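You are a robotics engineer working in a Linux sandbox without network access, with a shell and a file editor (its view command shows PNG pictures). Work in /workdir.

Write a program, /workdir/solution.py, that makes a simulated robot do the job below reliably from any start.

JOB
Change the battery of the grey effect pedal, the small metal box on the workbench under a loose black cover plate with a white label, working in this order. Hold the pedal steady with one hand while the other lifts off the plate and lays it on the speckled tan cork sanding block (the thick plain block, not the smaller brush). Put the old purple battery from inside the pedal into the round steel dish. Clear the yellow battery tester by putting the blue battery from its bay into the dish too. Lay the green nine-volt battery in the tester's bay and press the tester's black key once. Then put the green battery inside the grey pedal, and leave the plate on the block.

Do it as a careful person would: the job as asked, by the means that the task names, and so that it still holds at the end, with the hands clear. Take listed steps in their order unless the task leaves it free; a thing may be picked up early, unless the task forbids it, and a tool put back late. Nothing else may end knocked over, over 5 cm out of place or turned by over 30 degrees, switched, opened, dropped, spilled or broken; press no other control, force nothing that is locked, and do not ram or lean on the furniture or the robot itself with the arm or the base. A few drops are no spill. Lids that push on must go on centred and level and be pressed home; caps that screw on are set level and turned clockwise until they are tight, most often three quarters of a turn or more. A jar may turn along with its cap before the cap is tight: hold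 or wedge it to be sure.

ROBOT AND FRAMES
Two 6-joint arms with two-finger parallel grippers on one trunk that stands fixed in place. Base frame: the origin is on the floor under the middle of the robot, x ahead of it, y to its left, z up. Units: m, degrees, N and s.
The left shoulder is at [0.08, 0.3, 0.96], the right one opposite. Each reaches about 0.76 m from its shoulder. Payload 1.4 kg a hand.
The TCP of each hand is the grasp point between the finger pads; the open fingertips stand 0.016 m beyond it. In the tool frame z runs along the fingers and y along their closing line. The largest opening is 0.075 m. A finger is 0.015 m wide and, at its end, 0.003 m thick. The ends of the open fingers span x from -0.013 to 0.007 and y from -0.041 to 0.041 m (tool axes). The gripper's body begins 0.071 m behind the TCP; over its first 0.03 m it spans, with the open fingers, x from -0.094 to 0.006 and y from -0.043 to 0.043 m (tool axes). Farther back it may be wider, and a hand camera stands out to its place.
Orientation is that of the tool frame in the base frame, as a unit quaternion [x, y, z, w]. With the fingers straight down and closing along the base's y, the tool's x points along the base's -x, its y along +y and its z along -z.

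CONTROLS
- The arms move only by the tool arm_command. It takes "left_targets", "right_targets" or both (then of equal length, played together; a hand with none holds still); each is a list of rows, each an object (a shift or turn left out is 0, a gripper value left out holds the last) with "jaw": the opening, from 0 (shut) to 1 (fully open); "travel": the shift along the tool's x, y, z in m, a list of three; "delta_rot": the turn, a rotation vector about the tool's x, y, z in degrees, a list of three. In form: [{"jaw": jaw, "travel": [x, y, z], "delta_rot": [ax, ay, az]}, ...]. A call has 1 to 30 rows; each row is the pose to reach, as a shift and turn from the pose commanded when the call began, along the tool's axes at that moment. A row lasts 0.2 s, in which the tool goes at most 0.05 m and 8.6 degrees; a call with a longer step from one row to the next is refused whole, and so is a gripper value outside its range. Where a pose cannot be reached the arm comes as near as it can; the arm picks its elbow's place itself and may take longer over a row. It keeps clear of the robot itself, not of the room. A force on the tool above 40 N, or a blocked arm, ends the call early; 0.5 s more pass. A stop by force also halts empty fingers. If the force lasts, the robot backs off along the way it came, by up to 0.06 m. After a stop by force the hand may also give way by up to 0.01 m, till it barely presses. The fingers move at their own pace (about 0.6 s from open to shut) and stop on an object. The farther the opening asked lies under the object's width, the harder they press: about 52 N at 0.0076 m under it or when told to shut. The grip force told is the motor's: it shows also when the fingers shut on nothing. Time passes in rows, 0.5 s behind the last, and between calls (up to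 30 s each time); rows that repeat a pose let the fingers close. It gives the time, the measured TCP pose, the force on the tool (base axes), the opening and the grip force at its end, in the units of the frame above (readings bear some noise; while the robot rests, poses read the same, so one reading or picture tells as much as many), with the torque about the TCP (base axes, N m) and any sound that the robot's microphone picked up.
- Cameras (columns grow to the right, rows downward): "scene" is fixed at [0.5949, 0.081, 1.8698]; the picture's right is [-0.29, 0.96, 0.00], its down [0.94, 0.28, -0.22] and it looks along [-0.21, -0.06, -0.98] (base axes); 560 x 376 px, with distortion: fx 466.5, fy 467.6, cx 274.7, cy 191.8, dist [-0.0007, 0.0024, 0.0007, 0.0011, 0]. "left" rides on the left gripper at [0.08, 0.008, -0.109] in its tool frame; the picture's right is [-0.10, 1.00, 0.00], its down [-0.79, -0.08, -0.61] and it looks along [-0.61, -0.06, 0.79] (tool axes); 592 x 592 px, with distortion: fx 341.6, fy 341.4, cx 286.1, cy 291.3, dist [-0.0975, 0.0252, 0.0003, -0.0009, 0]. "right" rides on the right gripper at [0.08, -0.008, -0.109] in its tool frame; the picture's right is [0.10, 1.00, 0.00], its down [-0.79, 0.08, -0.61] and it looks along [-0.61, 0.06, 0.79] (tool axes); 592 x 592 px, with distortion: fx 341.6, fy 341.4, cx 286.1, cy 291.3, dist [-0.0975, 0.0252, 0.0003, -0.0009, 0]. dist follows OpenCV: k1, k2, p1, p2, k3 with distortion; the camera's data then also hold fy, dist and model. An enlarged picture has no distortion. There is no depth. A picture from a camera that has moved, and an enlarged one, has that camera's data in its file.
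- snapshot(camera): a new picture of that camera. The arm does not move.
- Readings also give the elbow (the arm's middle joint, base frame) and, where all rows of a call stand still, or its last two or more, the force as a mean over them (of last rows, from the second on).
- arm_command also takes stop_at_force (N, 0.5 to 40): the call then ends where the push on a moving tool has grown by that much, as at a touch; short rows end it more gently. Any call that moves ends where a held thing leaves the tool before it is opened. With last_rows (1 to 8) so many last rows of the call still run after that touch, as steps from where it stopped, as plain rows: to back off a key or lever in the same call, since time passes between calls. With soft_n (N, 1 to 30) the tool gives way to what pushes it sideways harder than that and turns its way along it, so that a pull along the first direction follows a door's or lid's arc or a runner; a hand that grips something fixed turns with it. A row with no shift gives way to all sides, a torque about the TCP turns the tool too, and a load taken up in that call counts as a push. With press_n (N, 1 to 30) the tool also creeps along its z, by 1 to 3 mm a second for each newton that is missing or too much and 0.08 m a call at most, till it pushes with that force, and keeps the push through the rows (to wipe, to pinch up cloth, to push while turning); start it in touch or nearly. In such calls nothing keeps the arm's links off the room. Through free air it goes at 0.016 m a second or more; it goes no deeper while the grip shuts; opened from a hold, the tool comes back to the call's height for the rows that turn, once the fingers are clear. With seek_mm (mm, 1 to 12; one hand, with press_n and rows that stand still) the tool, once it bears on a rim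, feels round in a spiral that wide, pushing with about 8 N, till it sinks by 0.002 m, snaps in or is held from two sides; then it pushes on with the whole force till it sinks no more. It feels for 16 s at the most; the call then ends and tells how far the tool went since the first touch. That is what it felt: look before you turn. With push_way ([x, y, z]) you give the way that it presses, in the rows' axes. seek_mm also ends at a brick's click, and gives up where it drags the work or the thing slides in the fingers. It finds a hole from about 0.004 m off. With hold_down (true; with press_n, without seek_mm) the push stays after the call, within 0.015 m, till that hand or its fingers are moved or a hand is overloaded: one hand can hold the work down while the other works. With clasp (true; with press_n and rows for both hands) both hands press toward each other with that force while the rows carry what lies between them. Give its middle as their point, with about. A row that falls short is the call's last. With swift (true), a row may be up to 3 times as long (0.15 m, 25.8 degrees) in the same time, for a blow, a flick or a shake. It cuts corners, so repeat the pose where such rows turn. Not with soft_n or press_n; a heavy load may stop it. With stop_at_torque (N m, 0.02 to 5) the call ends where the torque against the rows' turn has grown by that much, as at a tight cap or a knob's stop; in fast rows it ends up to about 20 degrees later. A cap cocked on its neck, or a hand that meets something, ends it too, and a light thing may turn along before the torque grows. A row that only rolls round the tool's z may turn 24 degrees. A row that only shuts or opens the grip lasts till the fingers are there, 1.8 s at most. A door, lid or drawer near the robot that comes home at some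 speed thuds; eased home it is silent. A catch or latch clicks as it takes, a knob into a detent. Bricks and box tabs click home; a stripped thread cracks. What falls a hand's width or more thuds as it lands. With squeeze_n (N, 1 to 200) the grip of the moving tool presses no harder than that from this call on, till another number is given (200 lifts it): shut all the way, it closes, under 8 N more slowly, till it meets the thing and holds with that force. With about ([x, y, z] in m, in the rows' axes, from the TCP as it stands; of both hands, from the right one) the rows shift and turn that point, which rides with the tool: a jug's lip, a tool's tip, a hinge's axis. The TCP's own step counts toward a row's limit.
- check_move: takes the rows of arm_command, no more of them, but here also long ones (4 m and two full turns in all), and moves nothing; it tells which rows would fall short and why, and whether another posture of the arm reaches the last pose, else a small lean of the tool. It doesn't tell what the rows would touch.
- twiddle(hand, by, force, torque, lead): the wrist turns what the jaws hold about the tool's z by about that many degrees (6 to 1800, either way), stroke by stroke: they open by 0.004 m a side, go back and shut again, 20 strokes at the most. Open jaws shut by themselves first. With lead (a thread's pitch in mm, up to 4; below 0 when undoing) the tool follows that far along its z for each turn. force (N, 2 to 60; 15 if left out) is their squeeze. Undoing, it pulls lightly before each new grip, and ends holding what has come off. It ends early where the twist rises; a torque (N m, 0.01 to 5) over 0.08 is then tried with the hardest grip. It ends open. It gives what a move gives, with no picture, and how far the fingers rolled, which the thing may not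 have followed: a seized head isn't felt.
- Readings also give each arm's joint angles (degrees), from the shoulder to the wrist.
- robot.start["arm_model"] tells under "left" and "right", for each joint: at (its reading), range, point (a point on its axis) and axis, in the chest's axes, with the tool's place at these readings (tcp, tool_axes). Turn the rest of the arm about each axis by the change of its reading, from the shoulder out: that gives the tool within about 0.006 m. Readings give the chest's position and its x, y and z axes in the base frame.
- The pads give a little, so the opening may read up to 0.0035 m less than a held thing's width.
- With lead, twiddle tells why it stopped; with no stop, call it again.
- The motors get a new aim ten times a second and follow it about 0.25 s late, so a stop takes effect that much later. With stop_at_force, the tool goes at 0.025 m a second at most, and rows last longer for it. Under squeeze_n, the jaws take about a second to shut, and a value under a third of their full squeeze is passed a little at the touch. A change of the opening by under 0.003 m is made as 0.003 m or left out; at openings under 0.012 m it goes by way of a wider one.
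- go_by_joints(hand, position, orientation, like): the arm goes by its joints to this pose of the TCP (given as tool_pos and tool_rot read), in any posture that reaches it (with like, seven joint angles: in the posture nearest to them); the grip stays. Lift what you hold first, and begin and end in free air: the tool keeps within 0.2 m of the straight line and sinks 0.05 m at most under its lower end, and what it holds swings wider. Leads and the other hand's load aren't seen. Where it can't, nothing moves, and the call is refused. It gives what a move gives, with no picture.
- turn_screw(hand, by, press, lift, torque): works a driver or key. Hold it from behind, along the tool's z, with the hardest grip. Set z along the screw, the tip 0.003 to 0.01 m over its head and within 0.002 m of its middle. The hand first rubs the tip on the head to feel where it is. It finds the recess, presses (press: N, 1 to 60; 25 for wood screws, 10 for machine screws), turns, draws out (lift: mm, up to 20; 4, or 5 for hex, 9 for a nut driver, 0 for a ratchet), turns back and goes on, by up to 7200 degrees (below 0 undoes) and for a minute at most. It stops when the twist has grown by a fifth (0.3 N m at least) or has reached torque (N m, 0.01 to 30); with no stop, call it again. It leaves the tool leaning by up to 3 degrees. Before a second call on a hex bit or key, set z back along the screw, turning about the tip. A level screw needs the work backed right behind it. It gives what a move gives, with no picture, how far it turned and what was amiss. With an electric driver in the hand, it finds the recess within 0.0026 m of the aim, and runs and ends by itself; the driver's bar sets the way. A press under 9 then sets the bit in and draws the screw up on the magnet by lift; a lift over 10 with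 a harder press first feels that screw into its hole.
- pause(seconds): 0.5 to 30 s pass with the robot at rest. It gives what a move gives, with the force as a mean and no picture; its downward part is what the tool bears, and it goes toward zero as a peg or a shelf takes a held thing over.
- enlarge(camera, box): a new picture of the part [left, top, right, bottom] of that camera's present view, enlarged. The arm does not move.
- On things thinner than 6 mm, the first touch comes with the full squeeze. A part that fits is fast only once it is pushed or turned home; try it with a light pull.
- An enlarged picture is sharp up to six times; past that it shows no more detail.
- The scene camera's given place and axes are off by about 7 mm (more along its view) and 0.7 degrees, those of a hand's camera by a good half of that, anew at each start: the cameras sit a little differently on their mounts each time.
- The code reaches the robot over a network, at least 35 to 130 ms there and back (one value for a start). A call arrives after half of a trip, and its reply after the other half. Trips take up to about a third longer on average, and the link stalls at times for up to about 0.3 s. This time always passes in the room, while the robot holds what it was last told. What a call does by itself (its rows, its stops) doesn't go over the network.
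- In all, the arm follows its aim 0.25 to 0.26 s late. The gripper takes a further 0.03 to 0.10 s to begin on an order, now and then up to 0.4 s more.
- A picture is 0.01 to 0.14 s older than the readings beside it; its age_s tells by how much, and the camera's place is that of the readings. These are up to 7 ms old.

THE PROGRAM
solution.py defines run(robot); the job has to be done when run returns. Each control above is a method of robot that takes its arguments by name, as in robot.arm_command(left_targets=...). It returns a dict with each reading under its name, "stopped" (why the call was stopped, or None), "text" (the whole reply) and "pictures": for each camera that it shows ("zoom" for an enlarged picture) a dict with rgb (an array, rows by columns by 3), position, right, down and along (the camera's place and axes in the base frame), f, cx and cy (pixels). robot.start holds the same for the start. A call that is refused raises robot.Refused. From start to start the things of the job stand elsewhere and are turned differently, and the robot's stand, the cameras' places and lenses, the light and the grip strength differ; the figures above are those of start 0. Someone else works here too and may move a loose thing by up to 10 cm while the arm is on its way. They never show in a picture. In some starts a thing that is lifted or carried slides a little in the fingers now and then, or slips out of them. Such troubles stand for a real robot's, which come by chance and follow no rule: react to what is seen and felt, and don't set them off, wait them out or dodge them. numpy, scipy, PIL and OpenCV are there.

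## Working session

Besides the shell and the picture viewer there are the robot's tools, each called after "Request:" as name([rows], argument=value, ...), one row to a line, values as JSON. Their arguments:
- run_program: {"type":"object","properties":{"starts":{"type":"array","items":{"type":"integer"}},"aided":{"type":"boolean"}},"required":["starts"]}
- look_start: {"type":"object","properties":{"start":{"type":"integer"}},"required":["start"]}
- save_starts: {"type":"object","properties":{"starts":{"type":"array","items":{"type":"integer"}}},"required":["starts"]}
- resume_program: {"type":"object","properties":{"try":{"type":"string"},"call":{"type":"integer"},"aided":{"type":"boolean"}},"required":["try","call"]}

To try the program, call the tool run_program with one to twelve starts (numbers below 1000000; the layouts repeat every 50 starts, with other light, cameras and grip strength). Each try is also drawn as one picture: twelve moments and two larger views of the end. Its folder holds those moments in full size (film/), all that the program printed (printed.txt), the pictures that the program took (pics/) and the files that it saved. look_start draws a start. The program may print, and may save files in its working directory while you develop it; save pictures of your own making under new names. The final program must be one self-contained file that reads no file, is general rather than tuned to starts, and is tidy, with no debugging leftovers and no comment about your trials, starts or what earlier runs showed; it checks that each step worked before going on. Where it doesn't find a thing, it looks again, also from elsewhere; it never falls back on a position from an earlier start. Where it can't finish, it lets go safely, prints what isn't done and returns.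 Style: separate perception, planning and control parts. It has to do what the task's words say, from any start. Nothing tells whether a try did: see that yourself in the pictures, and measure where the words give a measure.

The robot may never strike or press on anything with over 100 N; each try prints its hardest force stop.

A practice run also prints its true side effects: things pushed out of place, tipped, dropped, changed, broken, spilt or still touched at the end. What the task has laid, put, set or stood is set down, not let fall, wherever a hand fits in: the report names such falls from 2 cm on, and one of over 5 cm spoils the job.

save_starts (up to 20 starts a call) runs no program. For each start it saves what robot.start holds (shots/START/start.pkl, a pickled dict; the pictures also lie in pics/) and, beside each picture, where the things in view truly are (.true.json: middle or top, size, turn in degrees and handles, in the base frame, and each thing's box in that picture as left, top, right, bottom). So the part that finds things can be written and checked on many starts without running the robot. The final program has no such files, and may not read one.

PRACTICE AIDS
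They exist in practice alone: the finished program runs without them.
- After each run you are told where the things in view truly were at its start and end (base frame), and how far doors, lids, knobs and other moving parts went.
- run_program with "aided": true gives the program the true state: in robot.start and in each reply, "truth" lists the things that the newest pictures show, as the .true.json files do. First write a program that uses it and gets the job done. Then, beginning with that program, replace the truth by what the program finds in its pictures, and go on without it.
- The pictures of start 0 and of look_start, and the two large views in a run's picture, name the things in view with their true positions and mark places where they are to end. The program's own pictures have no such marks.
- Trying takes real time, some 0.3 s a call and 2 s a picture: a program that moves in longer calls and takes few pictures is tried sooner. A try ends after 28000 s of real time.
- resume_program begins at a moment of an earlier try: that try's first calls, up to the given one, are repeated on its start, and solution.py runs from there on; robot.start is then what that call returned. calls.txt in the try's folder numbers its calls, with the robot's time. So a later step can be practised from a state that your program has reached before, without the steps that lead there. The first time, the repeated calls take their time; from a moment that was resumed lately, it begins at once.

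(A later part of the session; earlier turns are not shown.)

Request:
run_program(starts=[189,200,201,202,203,204,205,206,207,208,209,210], aided=true)

```text
start 189: the program ran to its end; ended at 523 s after 289 calls; force stops 0; side effects: none; picture: runs/041_start189/film.png
truly, at the start (base frame, m): grey effect pedal middle [0.52, -0.07, 0.904], turned 0.0 degrees; pedal base plate middle [0.495, -0.064, 0.929], turned 0.0 degrees; sanding block middle [0.44, 0.051, 0.895], turned 75.0 degrees; old nine-volt battery middle [0.548, -0.071, 0.904], turned -90.0 degrees; steel parts dish middle [0.6, 0.1, 0.901], turned -90.0 degrees; blue nine-volt battery middle [0.552, -0.225, 0.902], turned -90.0 degrees; green nine-volt battery middle [0.475, -0.144, 0.888], turned 179.0 degrees; tester bay top [0.552, -0.223, 0.894], turned -90.0 degrees; battery test key middle [0.552, -0.285, 0.909], slid to -0.0 (shut 0.0, open 0.002); grey pedal jack middle [0.496, -0.109, 0.902], turned to 0.0 degrees (shut 0.0, open 8.0); battery tester middle [0.57, -0.25, 0.893], turned -90.0 degrees; volume pot middle [0.725, 0.27, 0.903], turned -90.0 degrees; pot holding block middle [0.725, 0.255, 0.895], turned -90.0 degrees; red hookup wire middle [0.725, 0.238, 0.908], turned -90.0 degrees
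truly, at the end (base frame, m): grey effect pedal middle [0.521, -0.072, 0.904], turned 0.0 degrees; pedal base plate middle [0.439, 0.046, 0.911], turned -107.0 degrees; sanding block middle [0.44, 0.051, 0.895], turned 75.0 degrees; old nine-volt battery middle [0.579, 0.101, 0.907], turned 59.0 degrees; steel parts dish middle [0.6, 0.1, 0.901], turned -90.0 degrees; blue nine-volt battery middle [0.634, 0.107, 0.902], turned 30.0 degrees; green nine-volt battery middle [0.548, -0.071, 0.904], turned -90.0 degrees; tester bay top [0.554, -0.224, 0.894], turned -90.0 degrees; battery test key middle [0.554, -0.286, 0.909], slid to -0.0 (shut 0.0, open 0.002); grey pedal jack middle [0.496, -0.11, 0.902], turned to 0.0 degrees (shut 0.0, open 8.0); battery tester middle [0.572, -0.25, 0.893], turned -90.0 degrees
truly, parts that move: battery test key slides from 0 (shut) to 2 (open) mm: -0 at the start, -0 to 2 on the way, -0 at the end; grey pedal jack turns from 0 (shut) to 8 (open) degrees: 0 at the start, 0 to 0 on the way, 0 at the end
INJECTED DROP purple battery at 0.87
Trying again: the purple battery slipped out of the right hand.
INJECTED DROP blue battery at 0.69
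Trying again: the blue battery slipped out of the right hand.
Trying again: the right hand has no clean grip on the blue battery.
INJECTED DROP green battery at 0.19
Trying again: the green battery slipped out of the right hand.
The battery is changed.
real time 720

start 200: the program ran to its end; ended at 433 s after 250 calls; force stops 0; side effects: none; picture: runs/041_start200/film.png
truly, at the start (base frame, m): grey effect pedal middle [0.52, 0.03, 0.904], turned 0.0 degrees; pedal base plate middle [0.495, 0.036, 0.929], turned 0.0 degrees; sanding block middle [0.441, 0.136, 0.895], turned -158.0 degrees; old nine-volt battery middle [0.548, 0.029, 0.904], turned -90.0 degrees; steel parts dish middle [0.6, 0.2, 0.901], turned -90.0 degrees; blue nine-volt battery middle [0.552, -0.125, 0.902], turned -90.0 degrees; green nine-volt battery middle [0.449, -0.07, 0.888], turned 104.0 degrees; tester bay top [0.552, -0.123, 0.894], turned -90.0 degrees; battery test key middle [0.552, -0.185, 0.909], slid to -0.0 (shut 0.0, open 0.002); battery tester middle [0.57, -0.15, 0.893], turned -90.0 degrees; top bench drawer middle [0.585, -0.57, 0.76], slid to 0.0 (shut 0.0, open 0.36); pot holding block middle [0.725, 0.355, 0.895], turned -90.0 degrees; red hookup wire middle [0.725, 0.338, 0.908], turned -90.0 degrees; volume pot middle [0.725, 0.37, 0.903], turned -90.0 degrees; desoldering wick middle [0.741, 0.214, 0.884], turned -20.0 degrees; red plectrum middle [0.714, 0.145, 0.881], turned -60.0 degrees
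truly, at the end (base frame, m): grey effect pedal middle [0.521, 0.03, 0.904], turned -1.0 degrees; pedal base plate middle [0.444, 0.135, 0.911], turned 22.0 degrees; sanding block middle [0.441, 0.136, 0.895], turned -158.0 degrees; old nine-volt battery middle [0.588, 0.18, 0.902], turned -59.0 degrees; steel parts dish middle [0.6, 0.2, 0.901], turned -90.0 degrees; blue nine-volt battery middle [0.618, 0.217, 0.902], turned -59.0 degrees; green nine-volt battery middle [0.548, 0.029, 0.904], turned -91.0 degrees; tester bay top [0.558, -0.125, 0.894], turned -90.0 degrees; battery test key middle [0.557, -0.186, 0.909], slid to -0.0 (shut 0.0, open 0.002); battery tester middle [0.575, -0.151, 0.893], turned -90.0 degrees; grey pedal jack middle [0.496, -0.008, 0.902], turned to -0.0 degrees (shut 0.0, open 8.0)
truly, parts that move: battery test key slides from 0 (shut) to 2 (open) mm: -0 at the start, -0 to 2 on the way, -0 at the end; top bench drawer slides from 0 (shut) to 360 (open) mm: 0 at the start, 0 to 0 on the way, 0 at the end; grey pedal jack turns from 0 (shut) to 8 (open) degrees: 0 at the start, 0 to 0 on the way, -0 at the end
INJECTED DROP green battery at 0.46
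Trying again: the green battery slipped out of the right hand.
Trying again: the green battery slipped out of the right hand.
The battery is changed.
real time 617

start 201: the program ran to its end; ended at 508 s after 301 calls; force stops 0; side effects: none; picture: runs/041_start201/film.png
truly, at the start (base frame, m): grey effect pedal middle [0.52, 0.03, 0.904], turned 0.0 degrees; pedal base plate middle [0.495, 0.036, 0.929], turned 0.0 degrees; sanding block middle [0.443, 0.144, 0.895], turned -88.0 degrees; old nine-volt battery middle [0.548, 0.029, 0.904], turned -90.0 degrees; steel parts dish middle [0.599, 0.186, 0.901], turned 175.0 degrees; blue nine-volt battery middle [0.552, -0.125, 0.902], turned -90.0 degrees; green nine-volt battery middle [0.444, -0.04, 0.888], turned 23.0 degrees; tester bay top [0.552, -0.123, 0.894], turned -90.0 degrees; battery test key middle [0.552, -0.185, 0.909], slid to -0.0 (shut 0.0, open 0.002); battery tester middle [0.57, -0.15, 0.893], turned -90.0 degrees; grey pedal jack middle [0.496, -0.009, 0.902], turned to 0.0 degrees (shut 0.0, open 8.0); top bench drawer middle [0.585, -0.57, 0.76], slid to 0.0 (shut 0.0, open 0.36); desoldering wick middle [0.741, 0.214, 0.884], turned -20.0 degrees; red plectrum middle [0.714, 0.145, 0.881], turned -60.0 degrees; blue plectrum middle [0.71, 0.109, 0.881], turned 10.0 degrees; spare guitar neck middle [0.728, -0.409, 0.89], turned -90.0 degrees
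truly, at the end (base frame, m): grey effect pedal middle [0.52, 0.026, 0.904], turned 1.0 degrees; pedal base plate middle [0.445, 0.143, 0.911], turned -87.0 degrees; sanding block middle [0.443, 0.143, 0.895], turned -88.0 degrees; old nine-volt battery middle [0.586, 0.206, 0.902], turned 29.0 degrees; steel parts dish middle [0.599, 0.186, 0.901], turned 175.0 degrees; blue nine-volt battery middle [0.621, 0.167, 0.902], turned 29.0 degrees; green nine-volt battery middle [0.546, 0.025, 0.904], turned -90.0 degrees; tester bay top [0.55, -0.124, 0.894], turned -89.0 degrees; battery test key middle [0.55, -0.186, 0.909], slid to -0.0 (shut 0.0, open 0.002); battery tester middle [0.568, -0.151, 0.893], turned -89.0 degrees; grey pedal jack middle [0.496, -0.013, 0.902], turned to 0.0 degrees (shut 0.0, open 8.0)
truly, parts that move: battery test key slides from 0 (shut) to 2 (open) mm: -0 at the start, -0 to 2 on the way, -0 at the end; grey pedal jack turns from 0 (shut) to 8 (open) degrees: 0 at the start, 0 to 0 on the way, 0 at the end; top bench drawer slides from 0 (shut) to 360 (open) mm: 0 at the start, 0 to 0 on the way, 0 at the end
Trying again: the purple battery slipped out of the left hand.
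Trying again: the blue battery slipped out of the left hand.
Trying again: the right hand has no clean grip on the green battery.
INJECTED DROP green battery at 0.15
Trying again: the green battery slipped out of the right hand.
The battery is changed.
real time 656

start 202: the program ran to its end; ended at 419 s after 239 calls; force stops 0; side effects: none; picture: runs/041_start202/film.png
truly, at the start (base frame, m): grey effect pedal middle [0.47, -0.02, 0.904], turned 0.0 degrees; pedal base plate middle [0.445, -0.014, 0.929], turned 0.0 degrees; sanding block middle [0.416, 0.176, 0.895], turned 104.0 degrees; old nine-volt battery middle [0.498, -0.021, 0.904], turned -90.0 degrees; steel parts dish middle [0.55, 0.15, 0.901], turned -90.0 degrees; blue nine-volt battery middle [0.502, -0.175, 0.902], turned -90.0 degrees; green nine-volt battery middle [0.415, -0.108, 0.888], turned -141.0 degrees; tester bay top [0.502, -0.173, 0.894], turned -90.0 degrees; battery test key middle [0.502, -0.235, 0.909], slid to -0.0 (shut 0.0, open 0.002); battery tester middle [0.52, -0.2, 0.893], turned -90.0 degrees; grey pedal jack middle [0.446, -0.059, 0.902], turned to 0.0 degrees (shut 0.0, open 8.0); pot holding block middle [0.675, 0.305, 0.895], turned -90.0 degrees; volume pot middle [0.675, 0.32, 0.903], turned -90.0 degrees; red hookup wire middle [0.675, 0.288, 0.908], turned -90.0 degrees; desoldering wick middle [0.691, 0.164, 0.884], turned -20.0 degrees; scorched soldering board middle [0.715, 0.315, 0.883], turned -90.0 degrees
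truly, at the end (base frame, m): grey effect pedal middle [0.47, -0.021, 0.904], turned -1.0 degrees; pedal base plate middle [0.418, 0.177, 0.911], turned -77.0 degrees; sanding block middle [0.416, 0.176, 0.895], turned 104.0 degrees; old nine-volt battery middle [0.57, 0.116, 0.907], turned -2.0 degrees; steel parts dish middle [0.585, 0.098, 0.901], turned -92.0 degrees; blue nine-volt battery middle [0.587, 0.075, 0.902], turned -61.0 degrees; green nine-volt battery middle [0.5, -0.021, 0.904], turned -91.0 degrees; tester bay top [0.5, -0.174, 0.894], turned -89.0 degrees; battery test key middle [0.501, -0.235, 0.909], slid to -0.0 (shut 0.0, open 0.002); battery tester middle [0.518, -0.2, 0.893], turned -89.0 degrees; grey pedal jack middle [0.445, -0.059, 0.902], turned to 0.0 degrees (shut 0.0, open 8.0); volume pot middle [0.675, 0.32, 0.903], turned -90.0 degrees; pot holding block middle [0.675, 0.305, 0.895], turned -90.0 degrees; red hookup wire middle [0.675, 0.288, 0.908], turned -90.0 degrees
truly, parts that move: battery test key slides from 0 (shut) to 2 (open) mm: -0 at the start, -0 to 2 on the way, -0 at the end; grey pedal jack turns from 0 (shut) to 8 (open) degrees: 0 at the start, 0 to 0 on the way, 0 at the end; top bench drawer slides from 0 (shut) to 360 (open) mm: 0 at the start, 0 to 0 on the way, 0 at the end
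INJECTED DROP purple battery at 0.32
Trying again: the purple battery slipped out of the left hand.
INJECTED DROP blue battery at 0.12
Trying again: the blue battery slipped out of the right hand.
INJECTED DROP green battery at 0.17
Trying again: the green battery slipped out of the right hand.
The battery is changed.
real time 597

start 203: the program ran to its end; ended at 192 s after 101 calls; force stops 0; side effects: nine volt was dropped, not set down; old nine-volt battery was let fall 6 cm into its place; picture: runs/041_start203/film.png
truly, at the start (base frame, m): grey effect pedal middle [0.52, 0.03, 0.904], turned 0.0 degrees; pedal base plate middle [0.495, 0.036, 0.929], turned 0.0 degrees; sanding block middle [0.474, 0.165, 0.895], turned -94.0 degrees; old nine-volt battery middle [0.548, 0.029, 0.904], turned -90.0 degrees; steel parts dish middle [0.6, 0.2, 0.901], turned -90.0 degrees; blue nine-volt battery middle [0.552, -0.125, 0.902], turned -90.0 degrees; green nine-volt battery middle [0.423, -0.05, 0.888], turned -5.0 degrees; tester bay top [0.552, -0.123, 0.894], turned -90.0 degrees; battery test key middle [0.552, -0.185, 0.909], slid to -0.0 (shut 0.0, open 0.002); battery tester middle [0.57, -0.15, 0.893], turned -90.0 degrees; top bench drawer middle [0.585, -0.57, 0.76], slid to 0.0 (shut 0.0, open 0.36); pot holding block middle [0.725, 0.355, 0.895], turned -90.0 degrees; red hookup wire middle [0.725, 0.338, 0.908], turned -90.0 degrees; volume pot middle [0.725, 0.37, 0.903], turned -90.0 degrees; desoldering wick middle [0.741, 0.214, 0.884], turned -20.0 degrees; red plectrum middle [0.714, 0.145, 0.881], turned -60.0 degrees
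truly, at the end (base frame, m): grey effect pedal middle [0.52, 0.029, 0.904], turned 0.0 degrees; pedal base plate middle [0.472, 0.161, 0.911], turned -94.0 degrees; sanding block middle [0.474, 0.165, 0.895], turned -94.0 degrees; old nine-volt battery middle [0.567, 0.114, 0.888], turned 71.0 degrees; steel parts dish middle [0.6, 0.2, 0.901], turned -90.0 degrees; blue nine-volt battery middle [0.552, -0.125, 0.902], turned -90.0 degrees; green nine-volt battery middle [0.423, -0.05, 0.888], turned -5.0 degrees; tester bay top [0.552, -0.123, 0.894], turned -90.0 degrees; battery test key middle [0.552, -0.185, 0.909], slid to -0.0 (shut 0.0, open 0.002); battery tester middle [0.57, -0.15, 0.893], turned -90.0 degrees; grey pedal jack middle [0.496, -0.009, 0.902], turned to 0.0 degrees (shut 0.0, open 8.0)
truly, parts that move: battery test key slides from 0 (shut) to 2 (open) mm: -0 at the start, -0 to -0 on the way, -0 at the end; top bench drawer slides from 0 (shut) to 360 (open) mm: 0 at the start, 0 to 0 on the way, 0 at the end; grey pedal jack turns from 0 (shut) to 8 (open) degrees: 0 at the start, 0 to 0 on the way, 0 at the end
INJECTED DROP purple battery at 0.22
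Trying again: the purple battery slipped out of the left hand.
Stopping: no hand can take the purple battery to the dish.
Not done: put the purple battery into the dish; put the blue battery into the dish; test the green battery; put the green battery into the pedal; check the result.
real time 328

start 204: the program ran to its end; ended at 368 s after 208 calls; force stops 0; side effects: none; picture: runs/041_start204/film.png
truly, at the start (base frame, m): grey effect pedal middle [0.52, -0.07, 0.904], turned 0.0 degrees; pedal base plate middle [0.495, -0.064, 0.929], turned 0.0 degrees; sanding block middle [0.44, 0.068, 0.895], turned -122.0 degrees; old nine-volt battery middle [0.548, -0.071, 0.904], turned -90.0 degrees; steel parts dish middle [0.591, 0.1, 0.901], turned -83.0 degrees; blue nine-volt battery middle [0.552, -0.225, 0.902], turned -90.0 degrees; green nine-volt battery middle [0.485, -0.183, 0.888], turned 0.0 degrees; tester bay top [0.552, -0.223, 0.894], turned -90.0 degrees; battery test key middle [0.552, -0.285, 0.909], slid to -0.0 (shut 0.0, open 0.002); battery tester middle [0.57, -0.25, 0.893], turned -90.0 degrees; grey pedal jack middle [0.496, -0.109, 0.902], turned to 0.0 degrees (shut 0.0, open 8.0)
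truly, at the end (base frame, m): grey effect pedal middle [0.52, -0.071, 0.904], turned 0.0 degrees; pedal base plate middle [0.447, 0.066, 0.911], turned -32.0 degrees; sanding block middle [0.44, 0.068, 0.895], turned -122.0 degrees; old nine-volt battery middle [0.576, 0.083, 0.902], turned -150.0 degrees; steel parts dish middle [0.591, 0.1, 0.901], turned -82.0 degrees; blue nine-volt battery middle [0.574, 0.119, 0.902], turned 30.0 degrees; green nine-volt battery middle [0.549, -0.072, 0.904], turned -90.0 degrees; tester bay top [0.556, -0.226, 0.894], turned -91.0 degrees; battery test key middle [0.554, -0.288, 0.909], slid to -0.0 (shut 0.0, open 0.002); battery tester middle [0.573, -0.253, 0.893], turned -91.0 degrees; grey pedal jack middle [0.496, -0.11, 0.902], turned to 0.0 degrees (shut 0.0, open 8.0)
truly, parts that move: battery test key slides from 0 (shut) to 2 (open) mm: -0 at the start, -0 to 2 on the way, -0 at the end; grey pedal jack turns from 0 (shut) to 8 (open) degrees: 0 at the start, 0 to 0 on the way, 0 at the end
INJECTED DROP blue battery at 0.24
Trying again: the blue battery slipped out of the right hand.
The battery is changed.
real time 556

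start 205: the program ran to its end; ended at 342 s after 196 calls; force stops 0; side effects: none; picture: runs/041_start205/film.png
truly, at the start (base frame, m): grey effect pedal middle [0.47, -0.07, 0.904], turned 0.0 degrees; pedal base plate middle [0.445, -0.064, 0.929], turned 0.0 degrees; sanding block middle [0.399, 0.032, 0.895], turned 161.0 degrees; old nine-volt battery middle [0.498, -0.071, 0.904], turned -90.0 degrees; steel parts dish middle [0.55, 0.1, 0.901], turned -90.0 degrees; blue nine-volt battery middle [0.502, -0.225, 0.902], turned -90.0 degrees; green nine-volt battery middle [0.403, -0.219, 0.888], turned 6.0 degrees; tester bay top [0.502, -0.223, 0.894], turned -90.0 degrees; battery test key middle [0.502, -0.285, 0.909], slid to -0.0 (shut 0.0, open 0.002); battery tester middle [0.52, -0.25, 0.893], turned -90.0 degrees; grey pedal jack middle [0.446, -0.109, 0.902], turned to 0.0 degrees (shut 0.0, open 8.0); scorched soldering board middle [0.715, 0.265, 0.883], turned -90.0 degrees; red plectrum middle [0.664, 0.045, 0.881], turned -60.0 degrees; spare guitar neck middle [0.678, -0.509, 0.89], turned -90.0 degrees
truly, at the end (base frame, m): grey effect pedal middle [0.469, -0.071, 0.904], turned 0.0 degrees; pedal base plate middle [0.403, 0.029, 0.911], turned -19.0 degrees; sanding block middle [0.399, 0.032, 0.895], turned 161.0 degrees; old nine-volt battery middle [0.533, 0.084, 0.902], turned -151.0 degrees; steel parts dish middle [0.55, 0.1, 0.901], turned -90.0 degrees; blue nine-volt battery middle [0.533, 0.128, 0.902], turned -54.0 degrees; green nine-volt battery middle [0.497, -0.071, 0.904], turned -90.0 degrees; tester bay top [0.503, -0.223, 0.894], turned -90.0 degrees; battery test key middle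 [0.502, -0.285, 0.909], slid to -0.0 (shut 0.0, open 0.002); battery tester middle [0.52, -0.25, 0.893], turned -90.0 degrees; grey pedal jack middle [0.445, -0.109, 0.902], turned to 0.0 degrees (shut 0.0, open 8.0); volume pot middle [0.675, 0.27, 0.903], turned -90.0 degrees
truly, parts that move: battery test key slides from 0 (shut) to 2 (open) mm: -0 at the start, -0 to 2 on the way, -0 at the end; grey pedal jack turns from 0 (shut) to 8 (open) degrees: 0 at the start, 0 to 0 on the way, 0 at the end
INJECTED DROP blue battery at 0.70
Trying again: the blue battery slipped out of the right hand.
The battery is changed.
real time 502

start 206: the program ran to its end; ended at 662 s after 400 calls; force stops 0; side effects: none; picture: runs/041_start206/film.png
truly, at the start (base frame, m): grey effect pedal middle [0.52, 0.03, 0.904], turned 0.0 degrees; pedal base plate middle [0.495, 0.036, 0.929], turned 0.0 degrees; sanding block middle [0.433, 0.164, 0.895], turned 70.0 degrees; old nine-volt battery middle [0.548, 0.029, 0.904], turned -90.0 degrees; steel parts dish middle [0.6, 0.2, 0.901], turned -90.0 degrees; blue nine-volt battery middle [0.552, -0.125, 0.902], turned -90.0 degrees; green nine-volt battery middle [0.465, -0.08, 0.888], turned -35.0 degrees; tester bay top [0.552, -0.123, 0.894], turned -90.0 degrees; battery test key middle [0.552, -0.185, 0.909], slid to -0.0 (shut 0.0, open 0.002); battery tester middle [0.57, -0.15, 0.893], turned -90.0 degrees; top bench drawer middle [0.585, -0.57, 0.76], slid to 0.0 (shut 0.0, open 0.36); pot holding block middle [0.725, 0.355, 0.895], turned -90.0 degrees; red hookup wire middle [0.725, 0.338, 0.908], turned -90.0 degrees; volume pot middle [0.725, 0.37, 0.903], turned -90.0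 degrees; desoldering wick middle [0.741, 0.214, 0.884], turned -20.0 degrees; spare guitar neck middle [0.728, -0.409, 0.89], turned -90.0 degrees
truly, at the end (base frame, m): grey effect pedal middle [0.52, 0.029, 0.904], turned 0.0 degrees; pedal base plate middle [0.462, 0.229, 0.911], turned 72.0 degrees; old nine-volt battery middle [0.608, 0.227, 0.902], turned 0.0 degrees; steel parts dish middle [0.6, 0.2, 0.901], turned -90.0 degrees; blue nine-volt battery middle [0.586, 0.181, 0.902], turned -33.0 degrees; green nine-volt battery middle [0.547, 0.027, 0.904], turned -85.0 degrees; tester bay top [0.553, -0.123, 0.894], turned -89.0 degrees; battery test key middle [0.554, -0.185, 0.909], slid to -0.0 (shut 0.0, open 0.002); battery tester middle [0.571, -0.149, 0.893], turned -89.0 degrees; grey pedal jack middle [0.496, -0.01, 0.902], turned to 0.0 degrees (shut 0.0, open 8.0)
truly, parts that move: battery test key slides from 0 (shut) to 2 (open) mm: -0 at the start, -0 to 2 on the way, -0 at the end; top bench drawer slides from 0 (shut) to 360 (open) mm: 0 at the start, 0 to 0 on the way, 0 at the end; grey pedal jack turns from 0 (shut) to 8 (open) degrees: 0 at the start, 0 to 0 on the way, 0 at the end
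Trying again: the block is not where it was.
INJECTED DROP purple battery at 0.36
Trying again: the purple battery slipped out of the left hand.
Trying again: the purple battery slipped out of the left hand.
Trying again: the purple battery is not where it was.
Trying again: the purple battery is not where it was.
INJECTED DROP blue battery at 0.26
Trying again: the blue battery slipped out of the right hand.
Trying again: the blue battery is not where it was.
Trying again: the blue battery is not where it was.
INJECTED DROP green battery at 0.96
Trying again: the green battery slipped out of the right hand.
Trying again: the green battery slipped out of the right hand.
The battery is changed.
real time 825

start 207: the program ran to its end; ended at 470 s after 266 calls; force stops 0; side effects: nine volt was dropped, not set down; old nine-volt battery was let fall 7 cm into its place; picture: runs/041_start207/film.png
truly, at the start (base frame, m): grey effect pedal middle [0.47, -0.02, 0.904], turned 0.0 degrees; pedal base plate middle [0.445, -0.014, 0.929], turned 0.0 degrees; sanding block middle [0.398, 0.261, 0.895], turned 146.0 degrees; old nine-volt battery middle [0.498, -0.021, 0.904], turned -90.0 degrees; steel parts dish middle [0.55, 0.15, 0.901], turned -90.0 degrees; blue nine-volt battery middle [0.502, -0.175, 0.902], turned -90.0 degrees; green nine-volt battery middle [0.425, -0.187, 0.888], turned -85.0 degrees; tester bay top [0.502, -0.173, 0.894], turned -90.0 degrees; battery test key middle [0.502, -0.235, 0.909], slid to -0.0 (shut 0.0, open 0.002); battery tester middle [0.52, -0.2, 0.893], turned -90.0 degrees; pot holding block middle [0.675, 0.305, 0.895], turned -90.0 degrees; red hookup wire middle [0.675, 0.288, 0.908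], turned -90.0 degrees; desoldering wick middle [0.691, 0.164, 0.884], turned -20.0 degrees; volume pot middle [0.675, 0.32, 0.903], turned -90.0 degrees; red plectrum middle [0.664, 0.095, 0.881], turned -60.0 degrees; blue plectrum middle [0.66, 0.059, 0.881], turned 10.0 degrees
truly, at the end (base frame, m): grey effect pedal middle [0.47, -0.02, 0.904], turned -1.0 degrees; pedal base plate middle [0.401, 0.26, 0.911], turned -35.0 degrees; old nine-volt battery middle [0.532, 0.13, 0.902], turned 119.0 degrees; steel parts dish middle [0.55, 0.15, 0.901], turned -90.0 degrees; blue nine-volt battery middle [0.57, 0.17, 0.902], turned -31.0 degrees; green nine-volt battery middle [0.5, -0.017, 0.904], turned 90.0 degrees; tester bay top [0.505, -0.175, 0.894], turned -90.0 degrees; battery test key middle [0.504, -0.236, 0.909], slid to -0.0 (shut 0.0, open 0.002); battery tester middle [0.522, -0.201, 0.893], turned -90.0 degrees; grey pedal jack middle [0.445, -0.058, 0.902], turned to 0.0 degrees (shut 0.0, open 8.0); volume pot middle [0.675, 0.32, 0.903], turned -90.0 degrees; pot holding block middle [0.675, 0.305, 0.895], turned -90.0 degrees; red hookup wire middle [0.675, 0.288, 0.908], turned -90.0 degrees
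truly, parts that move: battery test key slides from 0 (shut) to 2 (open) mm: -0 at the start, -0 to 2 on the way, -0 at the end; top bench drawer slides from 0 (shut) to 360 (open) mm: 0 at the start, 0 to 0 on the way, 0 at the end; grey pedal jack turns from 0 (shut) to 8 (open) degrees: 0 at the start, 0 to 0 on the way, 0 at the end
INJECTED DROP purple battery at 0.98
Trying again: the purple battery slipped out of the left hand.
Trying again: the purple battery slipped out of the left hand.
Trying again: the green battery is not where it was.
INJECTED DROP green battery at 0.84
Trying again: the green battery slipped out of the right hand.
The battery is changed.
real time 621

start 208: the program ran to its end; ended at 483 s after 277 calls; force stops 0; side effects: none; picture: runs/041_start208/film.png
truly, at the start (base frame, m): grey effect pedal middle [0.52, -0.02, 0.904], turned 0.0 degrees; pedal base plate middle [0.495, -0.014, 0.929], turned 0.0 degrees; sanding block middle [0.445, 0.239, 0.895], turned -123.0 degrees; old nine-volt battery middle [0.548, -0.021, 0.904], turned -90.0 degrees; steel parts dish middle [0.6, 0.15, 0.901], turned -90.0 degrees; blue nine-volt battery middle [0.552, -0.175, 0.902], turned -90.0 degrees; green nine-volt battery middle [0.463, -0.112, 0.888], turned 157.0 degrees; tester bay top [0.552, -0.173, 0.894], turned -90.0 degrees; battery test key middle [0.552, -0.235, 0.909], slid to -0.0 (shut 0.0, open 0.002); battery tester middle [0.57, -0.2, 0.893], turned -90.0 degrees; grey pedal jack middle [0.496, -0.059, 0.902], turned to 0.0 degrees (shut 0.0, open 8.0); pot holding block middle [0.725, 0.305, 0.895], turned -90.0 degrees; volume pot middle [0.725, 0.32, 0.903], turned -90.0 degrees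; red hookup wire middle [0.725, 0.288, 0.908], turned -90.0 degrees; desoldering wick middle [0.741, 0.164, 0.884], turned -20.0 degrees; top bench drawer middle [0.585, -0.62, 0.76], slid to 0.0 (shut 0.0, open 0.36)
truly, at the end (base frame, m): grey effect pedal middle [0.518, -0.023, 0.904], turned 4.0 degrees; pedal base plate middle [0.449, 0.244, 0.911], turned 57.0 degrees; sanding block middle [0.445, 0.239, 0.895], turned -123.0 degrees; old nine-volt battery middle [0.587, 0.172, 0.902], turned 26.0 degrees; steel parts dish middle [0.6, 0.15, 0.901], turned -90.0 degrees; blue nine-volt battery middle [0.584, 0.132, 0.902], turned 30.0 degrees; green nine-volt battery middle [0.546, -0.021, 0.904], turned -87.0 degrees; tester bay top [0.554, -0.175, 0.894], turned -90.0 degrees; battery test key middle [0.553, -0.236, 0.909], slid to -0.0 (shut 0.0, open 0.002); battery tester middle [0.571, -0.201, 0.893], turned -90.0 degrees; grey pedal jack middle [0.497, -0.063, 0.902], turned to 0.0 degrees (shut 0.0, open 8.0)
truly, parts that move: battery test key slides from 0 (shut) to 2 (open) mm: -0 at the start, -0 to 2 on the way, -0 at the end; grey pedal jack turns from 0 (shut) to 8 (open) degrees: 0 at the start, 0 to 0 on the way, 0 at the end; top bench drawer slides from 0 (shut) to 360 (open) mm: 0 at the start, 0 to 0 on the way, 0 at the end
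INJECTED DROP purple battery at 0.05
Trying again: the purple battery slipped out of the left hand.
INJECTED DROP blue battery at 0.49
Trying again: the blue battery slipped out of the right hand.
INJECTED DROP green battery at 0.85
Trying again: the green battery slipped out of the right hand.
The battery is changed.
real time 669

start 209: the program ran to its end; ended at 441 s after 258 calls; force stops 0; side effects: none; picture: runs/041_start209/film.png
truly, at the start (base frame, m): grey effect pedal middle [0.47, -0.02, 0.904], turned 0.0 degrees; pedal base plate middle [0.445, -0.014, 0.929], turned 0.0 degrees; sanding block middle [0.381, 0.161, 0.895], turned -52.0 degrees; old nine-volt battery middle [0.498, -0.021, 0.904], turned -90.0 degrees; steel parts dish middle [0.54, 0.135, 0.901], turned 3.0 degrees; blue nine-volt battery middle [0.502, -0.175, 0.902], turned -90.0 degrees; green nine-volt battery middle [0.427, -0.134, 0.888], turned -3.0 degrees; tester bay top [0.502, -0.173, 0.894], turned -90.0 degrees; battery test key middle [0.502, -0.235, 0.909], slid to -0.0 (shut 0.0, open 0.002); battery tester middle [0.52, -0.2, 0.893], turned -90.0 degrees; pot holding block middle [0.675, 0.305, 0.895], turned -90.0 degrees; volume pot middle [0.675, 0.32, 0.903], turned -90.0 degrees; red hookup wire middle [0.675, 0.288, 0.908], turned -90.0 degrees; desoldering wick middle [0.691, 0.164, 0.884], turned -20.0 degrees; scorched soldering board middle [0.715, 0.315, 0.883], turned -90.0 degrees; top bench drawer middle [0.535, -0.62, 0.76], slid to 0.0 (shut 0.0, open 0.36)
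truly, at the end (base frame, m): grey effect pedal middle [0.47, -0.02, 0.904], turned 0.0 degrees; pedal base plate middle [0.384, 0.162, 0.911], turned -52.0 degrees; sanding block middle [0.381, 0.161, 0.895], turned -52.0 degrees; old nine-volt battery middle [0.525, 0.153, 0.902], turned 62.0 degrees; steel parts dish middle [0.54, 0.135, 0.901], turned 3.0 degrees; blue nine-volt battery middle [0.562, 0.12, 0.902], turned -30.0 degrees; green nine-volt battery middle [0.503, -0.02, 0.904], turned -90.0 degrees; tester bay top [0.506, -0.173, 0.894], turned -89.0 degrees; battery test key middle [0.506, -0.234, 0.909], slid to -0.0 (shut 0.0, open 0.002); battery tester middle [0.523, -0.199, 0.893], turned -89.0 degrees; grey pedal jack middle [0.446, -0.058, 0.902], turned to 0.0 degrees (shut 0.0, open 8.0); volume pot middle [0.675, 0.32, 0.903], turned -90.0 degrees; pot holding block middle [0.675, 0.305, 0.895], turned -90.0 degrees; red hookup wire middle [0.675, 0.288, 0.908], turned -90.0 degrees
truly, parts that move: battery test key slides from 0 (shut) to 2 (open) mm: -0 at the start, -0 to 2 on the way, -0 at the end; top bench drawer slides from 0 (shut) to 360 (open) mm: 0 at the start, 0 to 0 on the way, 0 at the end; grey pedal jack turns from 0 (shut) to 8 (open) degrees: 0 at the start, 0 to 0 on the way, 0 at the end
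INJECTED DROP purple battery at 0.12
Trying again: the purple battery slipped out of the right hand.
INJECTED DROP blue battery at 0.39
Trying again: the blue battery slipped out of the right hand.
The battery is changed.
real time 599

start 210: the program ran to its end; ended at 436 s after 269 calls; force stops 0; side effects: none; picture: runs/041_start210/film.png
truly, at the start (base frame, m): grey effect pedal middle [0.47, -0.02, 0.904], turned 0.0 degrees; pedal base plate middle [0.445, -0.014, 0.929], turned 0.0 degrees; sanding block middle [0.375, 0.134, 0.895], turned -88.0 degrees; old nine-volt battery middle [0.498, -0.021, 0.904], turned -90.0 degrees; steel parts dish middle [0.55, 0.15, 0.901], turned -90.0 degrees; blue nine-volt battery middle [0.502, -0.175, 0.902], turned -90.0 degrees; green nine-volt battery middle [0.44, -0.134, 0.888], turned -47.0 degrees; tester bay top [0.502, -0.173, 0.894], turned -90.0 degrees; battery test key middle [0.502, -0.235, 0.909], slid to -0.0 (shut 0.0, open 0.002); battery tester middle [0.52, -0.2, 0.893], turned -90.0 degrees; grey pedal jack middle [0.446, -0.059, 0.902], turned to 0.0 degrees (shut 0.0, open 8.0); pot holding block middle [0.675, 0.305, 0.895], turned -90.0 degrees; volume pot middle [0.675, 0.32, 0.903], turned -90.0 degrees; red hookup wire middle [0.675, 0.288, 0.908], turned -90.0 degrees; desoldering wick middle [0.691, 0.164, 0.884], turned -20.0 degrees; scorched soldering board middle [0.715, 0.315, 0.883], turned -90.0 degrees
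truly, at the end (base frame, m): grey effect pedal middle [0.471, -0.02, 0.904], turned 0.0 degrees; pedal base plate middle [0.376, 0.133, 0.911], turned -87.0 degrees; old nine-volt battery middle [0.574, 0.166, 0.902], turned -54.0 degrees; steel parts dish middle [0.55, 0.15, 0.901], turned -90.0 degrees; blue nine-volt battery middle [0.535, 0.135, 0.902], turned -60.0 degrees; green nine-volt battery middle [0.502, -0.02, 0.904], turned -89.0 degrees; tester bay top [0.503, -0.173, 0.894], turned -94.0 degrees; battery test key middle [0.498, -0.234, 0.909], slid to -0.0 (shut 0.0, open 0.002); battery tester middle [0.518, -0.2, 0.893], turned -94.0 degrees; grey pedal jack middle [0.447, -0.059, 0.902], turned to 0.0 degrees (shut 0.0, open 8.0); volume pot middle [0.675, 0.32, 0.903], turned -90.0 degrees; pot holding block middle [0.675, 0.305, 0.895], turned -90.0 degrees; red hookup wire middle [0.675, 0.288, 0.908], turned -90.0 degrees
truly, parts that move: battery test key slides from 0 (shut) to 2 (open) mm: -0 at the start, -0 to 2 on the way, -0 at the end; grey pedal jack turns from 0 (shut) to 8 (open) degrees: 0 at the start, 0 to 0 on the way, 0 at the end; top bench drawer slides from 0 (shut) to 360 (open) mm: 0 at the start, 0 to 0 on the way, 0 at the end
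INJECTED DROP purple battery at 0.98
Trying again: the purple battery slipped out of the left hand.
Trying again: the purple battery is not where it was.
INJECTED DROP green battery at 0.66
Trying again: the green battery slipped out of the right hand.
The battery is changed.
real time 577
```

```bash
cd /workdir && cat dev/tr.sh dev/tr2.sh; dev/tr2.sh 041_start207 "INJECTED DROP purple" 70 pur | cut -c1-190
```

```text
#!/bin/bash
# tr.sh RUN_start pattern lines : condensed trace from the last match of a pattern on
f=/workdir/runs/$1/trace.txt; n=$(grep -n "$2" $f | tail -1 | cut -d: -f1)
tail -n +$n $f | grep -vE "steer" | grep -vE "^   #[0-9]+ t=[0-9]+ [a-z]+ rows=[0-9]+  " | sed -E 's/(pla|tes|dis|blo|pur|blu)[?*]? [0-9.]+\/[0-9]+ e\[[^]]*\]-?[0-9]* ?\|? ?//g; s/corr \[[^]]*\] //; s/np.float64//g; s/([0-9]\.[0-9]{4})[0-9]+/\1/g' | cut -c1-170 | head -$3
#!/bin/bash
# tr2.sh RUN_start pattern lines name3 : condensed trace from the last match on, keeping one thing's matches
f=/workdir/runs/$1/trace.txt; n=$(grep -n "$2" $f | tail -1 | cut -d: -f1); drop=$(echo "pla|tes|dis|blo|pur|blu|gre|ped" | sed -E "s/(\|$4|^$4\|)//")
tail -n +$n $f | grep -vE "steer" | grep -vE "^   #[0-9]+ t=[0-9]+ [a-z]+ rows=[0-9]+  " | sed -E "s/($drop)[?*]? [0-9.]+\/[0-9]+( e\[[^]]*\]-?[0-9]*)? ?\|? ?//g; s/corr \[[^]]*\] //; s/np.float64//g; s/([0-9]\.[0-9]{4})[0-9]+/\1/g" | cut -c1-150 | head -$3
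PRINT INJECTED DROP purple battery at 0.98
PRINT Trying again: the purple battery slipped out of the left hand.
MOVE purple battery
INSPECT purple battery
  look #93 left 2.5s/m31 pur 0.28/39 e[ 4.9 -2.8  0.7]0
 plan 0.1s ('left purple battery cost 0.66 at [566.6 126.8 917.1] yaw -49 pitch 34 roll -2 open 68', '->', 'dish', '')
   #94 t=171 left rows=1 jaw=68.0 [ 535.2  137.1 1001.7] w=67.6 g=0 F= [-1.7 -0.7 -2.7]
 approach left purple battery cost 0.66 at [566.6 126.8 917.1] yaw -49 pitch 34 roll -2 open 68
  look #96 left 0.5s/m35 pur 0.89/50 e[ 4.5 -3.2  0.9]0
  look #98 left 0.7s/m33 pur 0.89/50 e[ 4.2 -3.9  1. ]-0 | 
  look #100 left 0.6s/m33 pur 0.85/50 e[ 4.1 -3.9  1. ]-0 | 
  lowered; off by [ 1.  -0.2 -0.8] () {'slack': inf}
  look #102 left 0.5s/m35 pur 0.81/50 e[ 4.1 -3.9  1. ]-1 | 
  lowered; off by [ 0.2 -0.  -2.8] (0.0, (0.0044)) {}
   #104 t=183 left rows=1 jaw=0.0 [563.6 127.6 910.9] w=47.1 g=52 F= [ 2.7 -0.2  1.1]
  look #106 left 0.5s/m31 pur* 0.99/35 e[ 3.8 -3.4 -0.1]-0 | 
     grip [ 2.2 -0.1 12.1]  yaw -49 pitch 32 roll -2 load tilt [-0.8  1.2]
 approach left dish cost 0.19 at [534.  168.9 913.3] yaw -60 pitch 33 roll -1 open 52
   #108 t=188 left rows=1 jaw=0.0 [546.8 154.8 972.7] w=0.0 g=36 F= [ 1.6 -0.2  0.6]
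PRINT Trying again: the purple battery slipped out of the left hand.
MOVE purple battery
INSPECT purple battery
  look #110 left 3.2s/m25 pur 0.84/50 e[ 5.  -2.8  0. ]1
 plan 0.1s ('left purple battery cost 0.48 at [563.4 128.5 916.6] yaw -50 pitch 30 roll -0 open 62', '->', 'dish', '')
   #111 t=196 left rows=1 jaw=62.0 [ 525.5  156.  1006.8] w=61.6 g=0 F= [-2.8  0.5 -2.6]
 approach left purple battery cost 0.48 at [563.4 128.5 916.6] yaw -50 pitch 30 roll -0 open 62
  look #113 left 2.6s/m30 pur 0.22/39 e[ 4.6 -2.9  0. ]1
  look #115 left 3.3s/m30 pur 0.81/50 e[ 4.8 -3.7  0. ]2 | 
  look #117 left 2.7s/m31 pur 0.20/39 e[ 4.8 -3.9  0. ]2 | 
  lowered; off by [-0.4  0.3 -3.5] () {'slack': inf}
  look #119 left 2.7s/m34 pur 0.00/30 e[ 4.9 -4.   0. ]2 | 
  lowered; off by [ 0.3 -0.6  0.6] (0.0, (0.0036)) {}
   #121 t=217 left rows=1 jaw=0.0 [561.2 130.2 913.8] w=47.1 g=52 F= [ 4.6 -1.6  1.5]
  look #123 left 0.5s/m26 pur* 0.99/38 e[ 5.  -3.8  0.3]1 | 
     grip [ 4.2 -0.1 14.5]  yaw -49 pitch 30 roll -1 load tilt [-0.2  0.6]
 approach left dish cost 0.00 at [532.5 126.3 916.6] yaw 30 pitch 31 roll -1 open 52
  look #125 left 0.5s/m25 pur* 0.83/37 e[ 4.9 -3.4  1.1]-0
     grip [ 4.2 -0.  14.4]  yaw 30 pitch 32 roll -3 load tilt [-2.  -1.2]
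  look #127 left 0.7s/m26 pur* 0.79/41 e[ 4.1 -3.  -0. ]0
     grip [ 4.2 -0.1 14.7]  yaw 30 pitch 30 roll -1 load tilt [-0.1  0.6]
  lowered; off by [ 1.  -0.2  0.7] ((0.004), 0.003) {}
   #129 t=232 left rows=3 jaw=52.0 [532.3 132.1 915. ] w=52.1 g=0 F= [ 3.4 -2.7  0. ]
INSPECT purple battery
  look #132 left 3.0s/m16 pur 0.20/39 e[ 5.4 -2.6  0. ]0
MOVE blue battery
INSPECT blue battery
  look #135 right 0.5s/m13 
 plan 1.5s ('right blue battery cost 2.35 at [ 507.  -176.4  923.7] yaw -0 pitch 25 roll 0 open 57', '->', 'bench', ((0.0799), array([0.4, 0.1]), 300)
   #136 t=252 right rows=1 jaw=57.0 [ 498.9 -179.2 1011. ] w=57.0 g=0 F= [-0.5 -0.2  0.2]
 approach right blue battery cost 2.35 at [ 507.  -176.4  923.7] yaw -0 pitch 25 roll 0 open 57
  look #138 right 0.5s/m40 
  look #140 right 0.5s/m41 
  look #143 right 0.5s/m40 
  lowered; off by [ 1.9 -0.1 -0.1] ((0.0029), (0.0015)) {}
   #145 t=262 right rows=1 jaw=0.0 [ 503.2 -175.7  919.8] w=43.7 g=52 F= [-3.6 -0.6  2.1]
  look #147 right 0.5s/m37 
     grip [ 7.9 -1.5 20.5]  yaw 0 pitch 24 roll 1 load tilt [-0.  -1.5]
 approach right bench cost 0.08 at [421.8  76.3 910.4] yaw 30 pitch 26 roll 1 open 52
  look #149 right 0.7s/m33 
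     grip [ 8.  -1.6 20.2]  yaw 30 pitch 32 roll 2 load tilt [-2.   5.9]
  look #151 right 0.7s/m32 pur 0.86/19 e[ 5.1 -2.2  0. ]0 | 
     grip [ 7.7 -1.5 20.6]  yaw 29 pitch 25 roll 0 load tilt [-0.   0.3]
  lowered; off by [ 4.3 -1.3  0.8] ((0.004), 0.003) {}
   #153 t=275 right rows=3 jaw=52.0 [426.8  71.9 912.2] w=51.7 g=0 F= [-2.3 -2.7 -2.3]
INSPECT blue battery
  look #156 right 0.8s/m25 pur 0.88/33 e[ 4.7 -2.  -0. ]0 | 
 plan 0.1s ('left blue battery cost 0.37 at [427.3  78.9 903.1] yaw -61 pitch 30 roll -0 open 46', '->', 'dish', '')
   #157 t=280 left rows=1 jaw=46.0 [ 267.5  345.9 1057.5] w=46.0 g=0 F= [-0.2  0.   1. ]
 approach left blue battery cost 0.37 at [427.3  78.9 903.1] yaw -61 pitch 30 roll -0 open 46
  look #160 left 0.7s/m51 pur 0.72/39 e[ 4.8 -2.4 -0. ]0 | 
```

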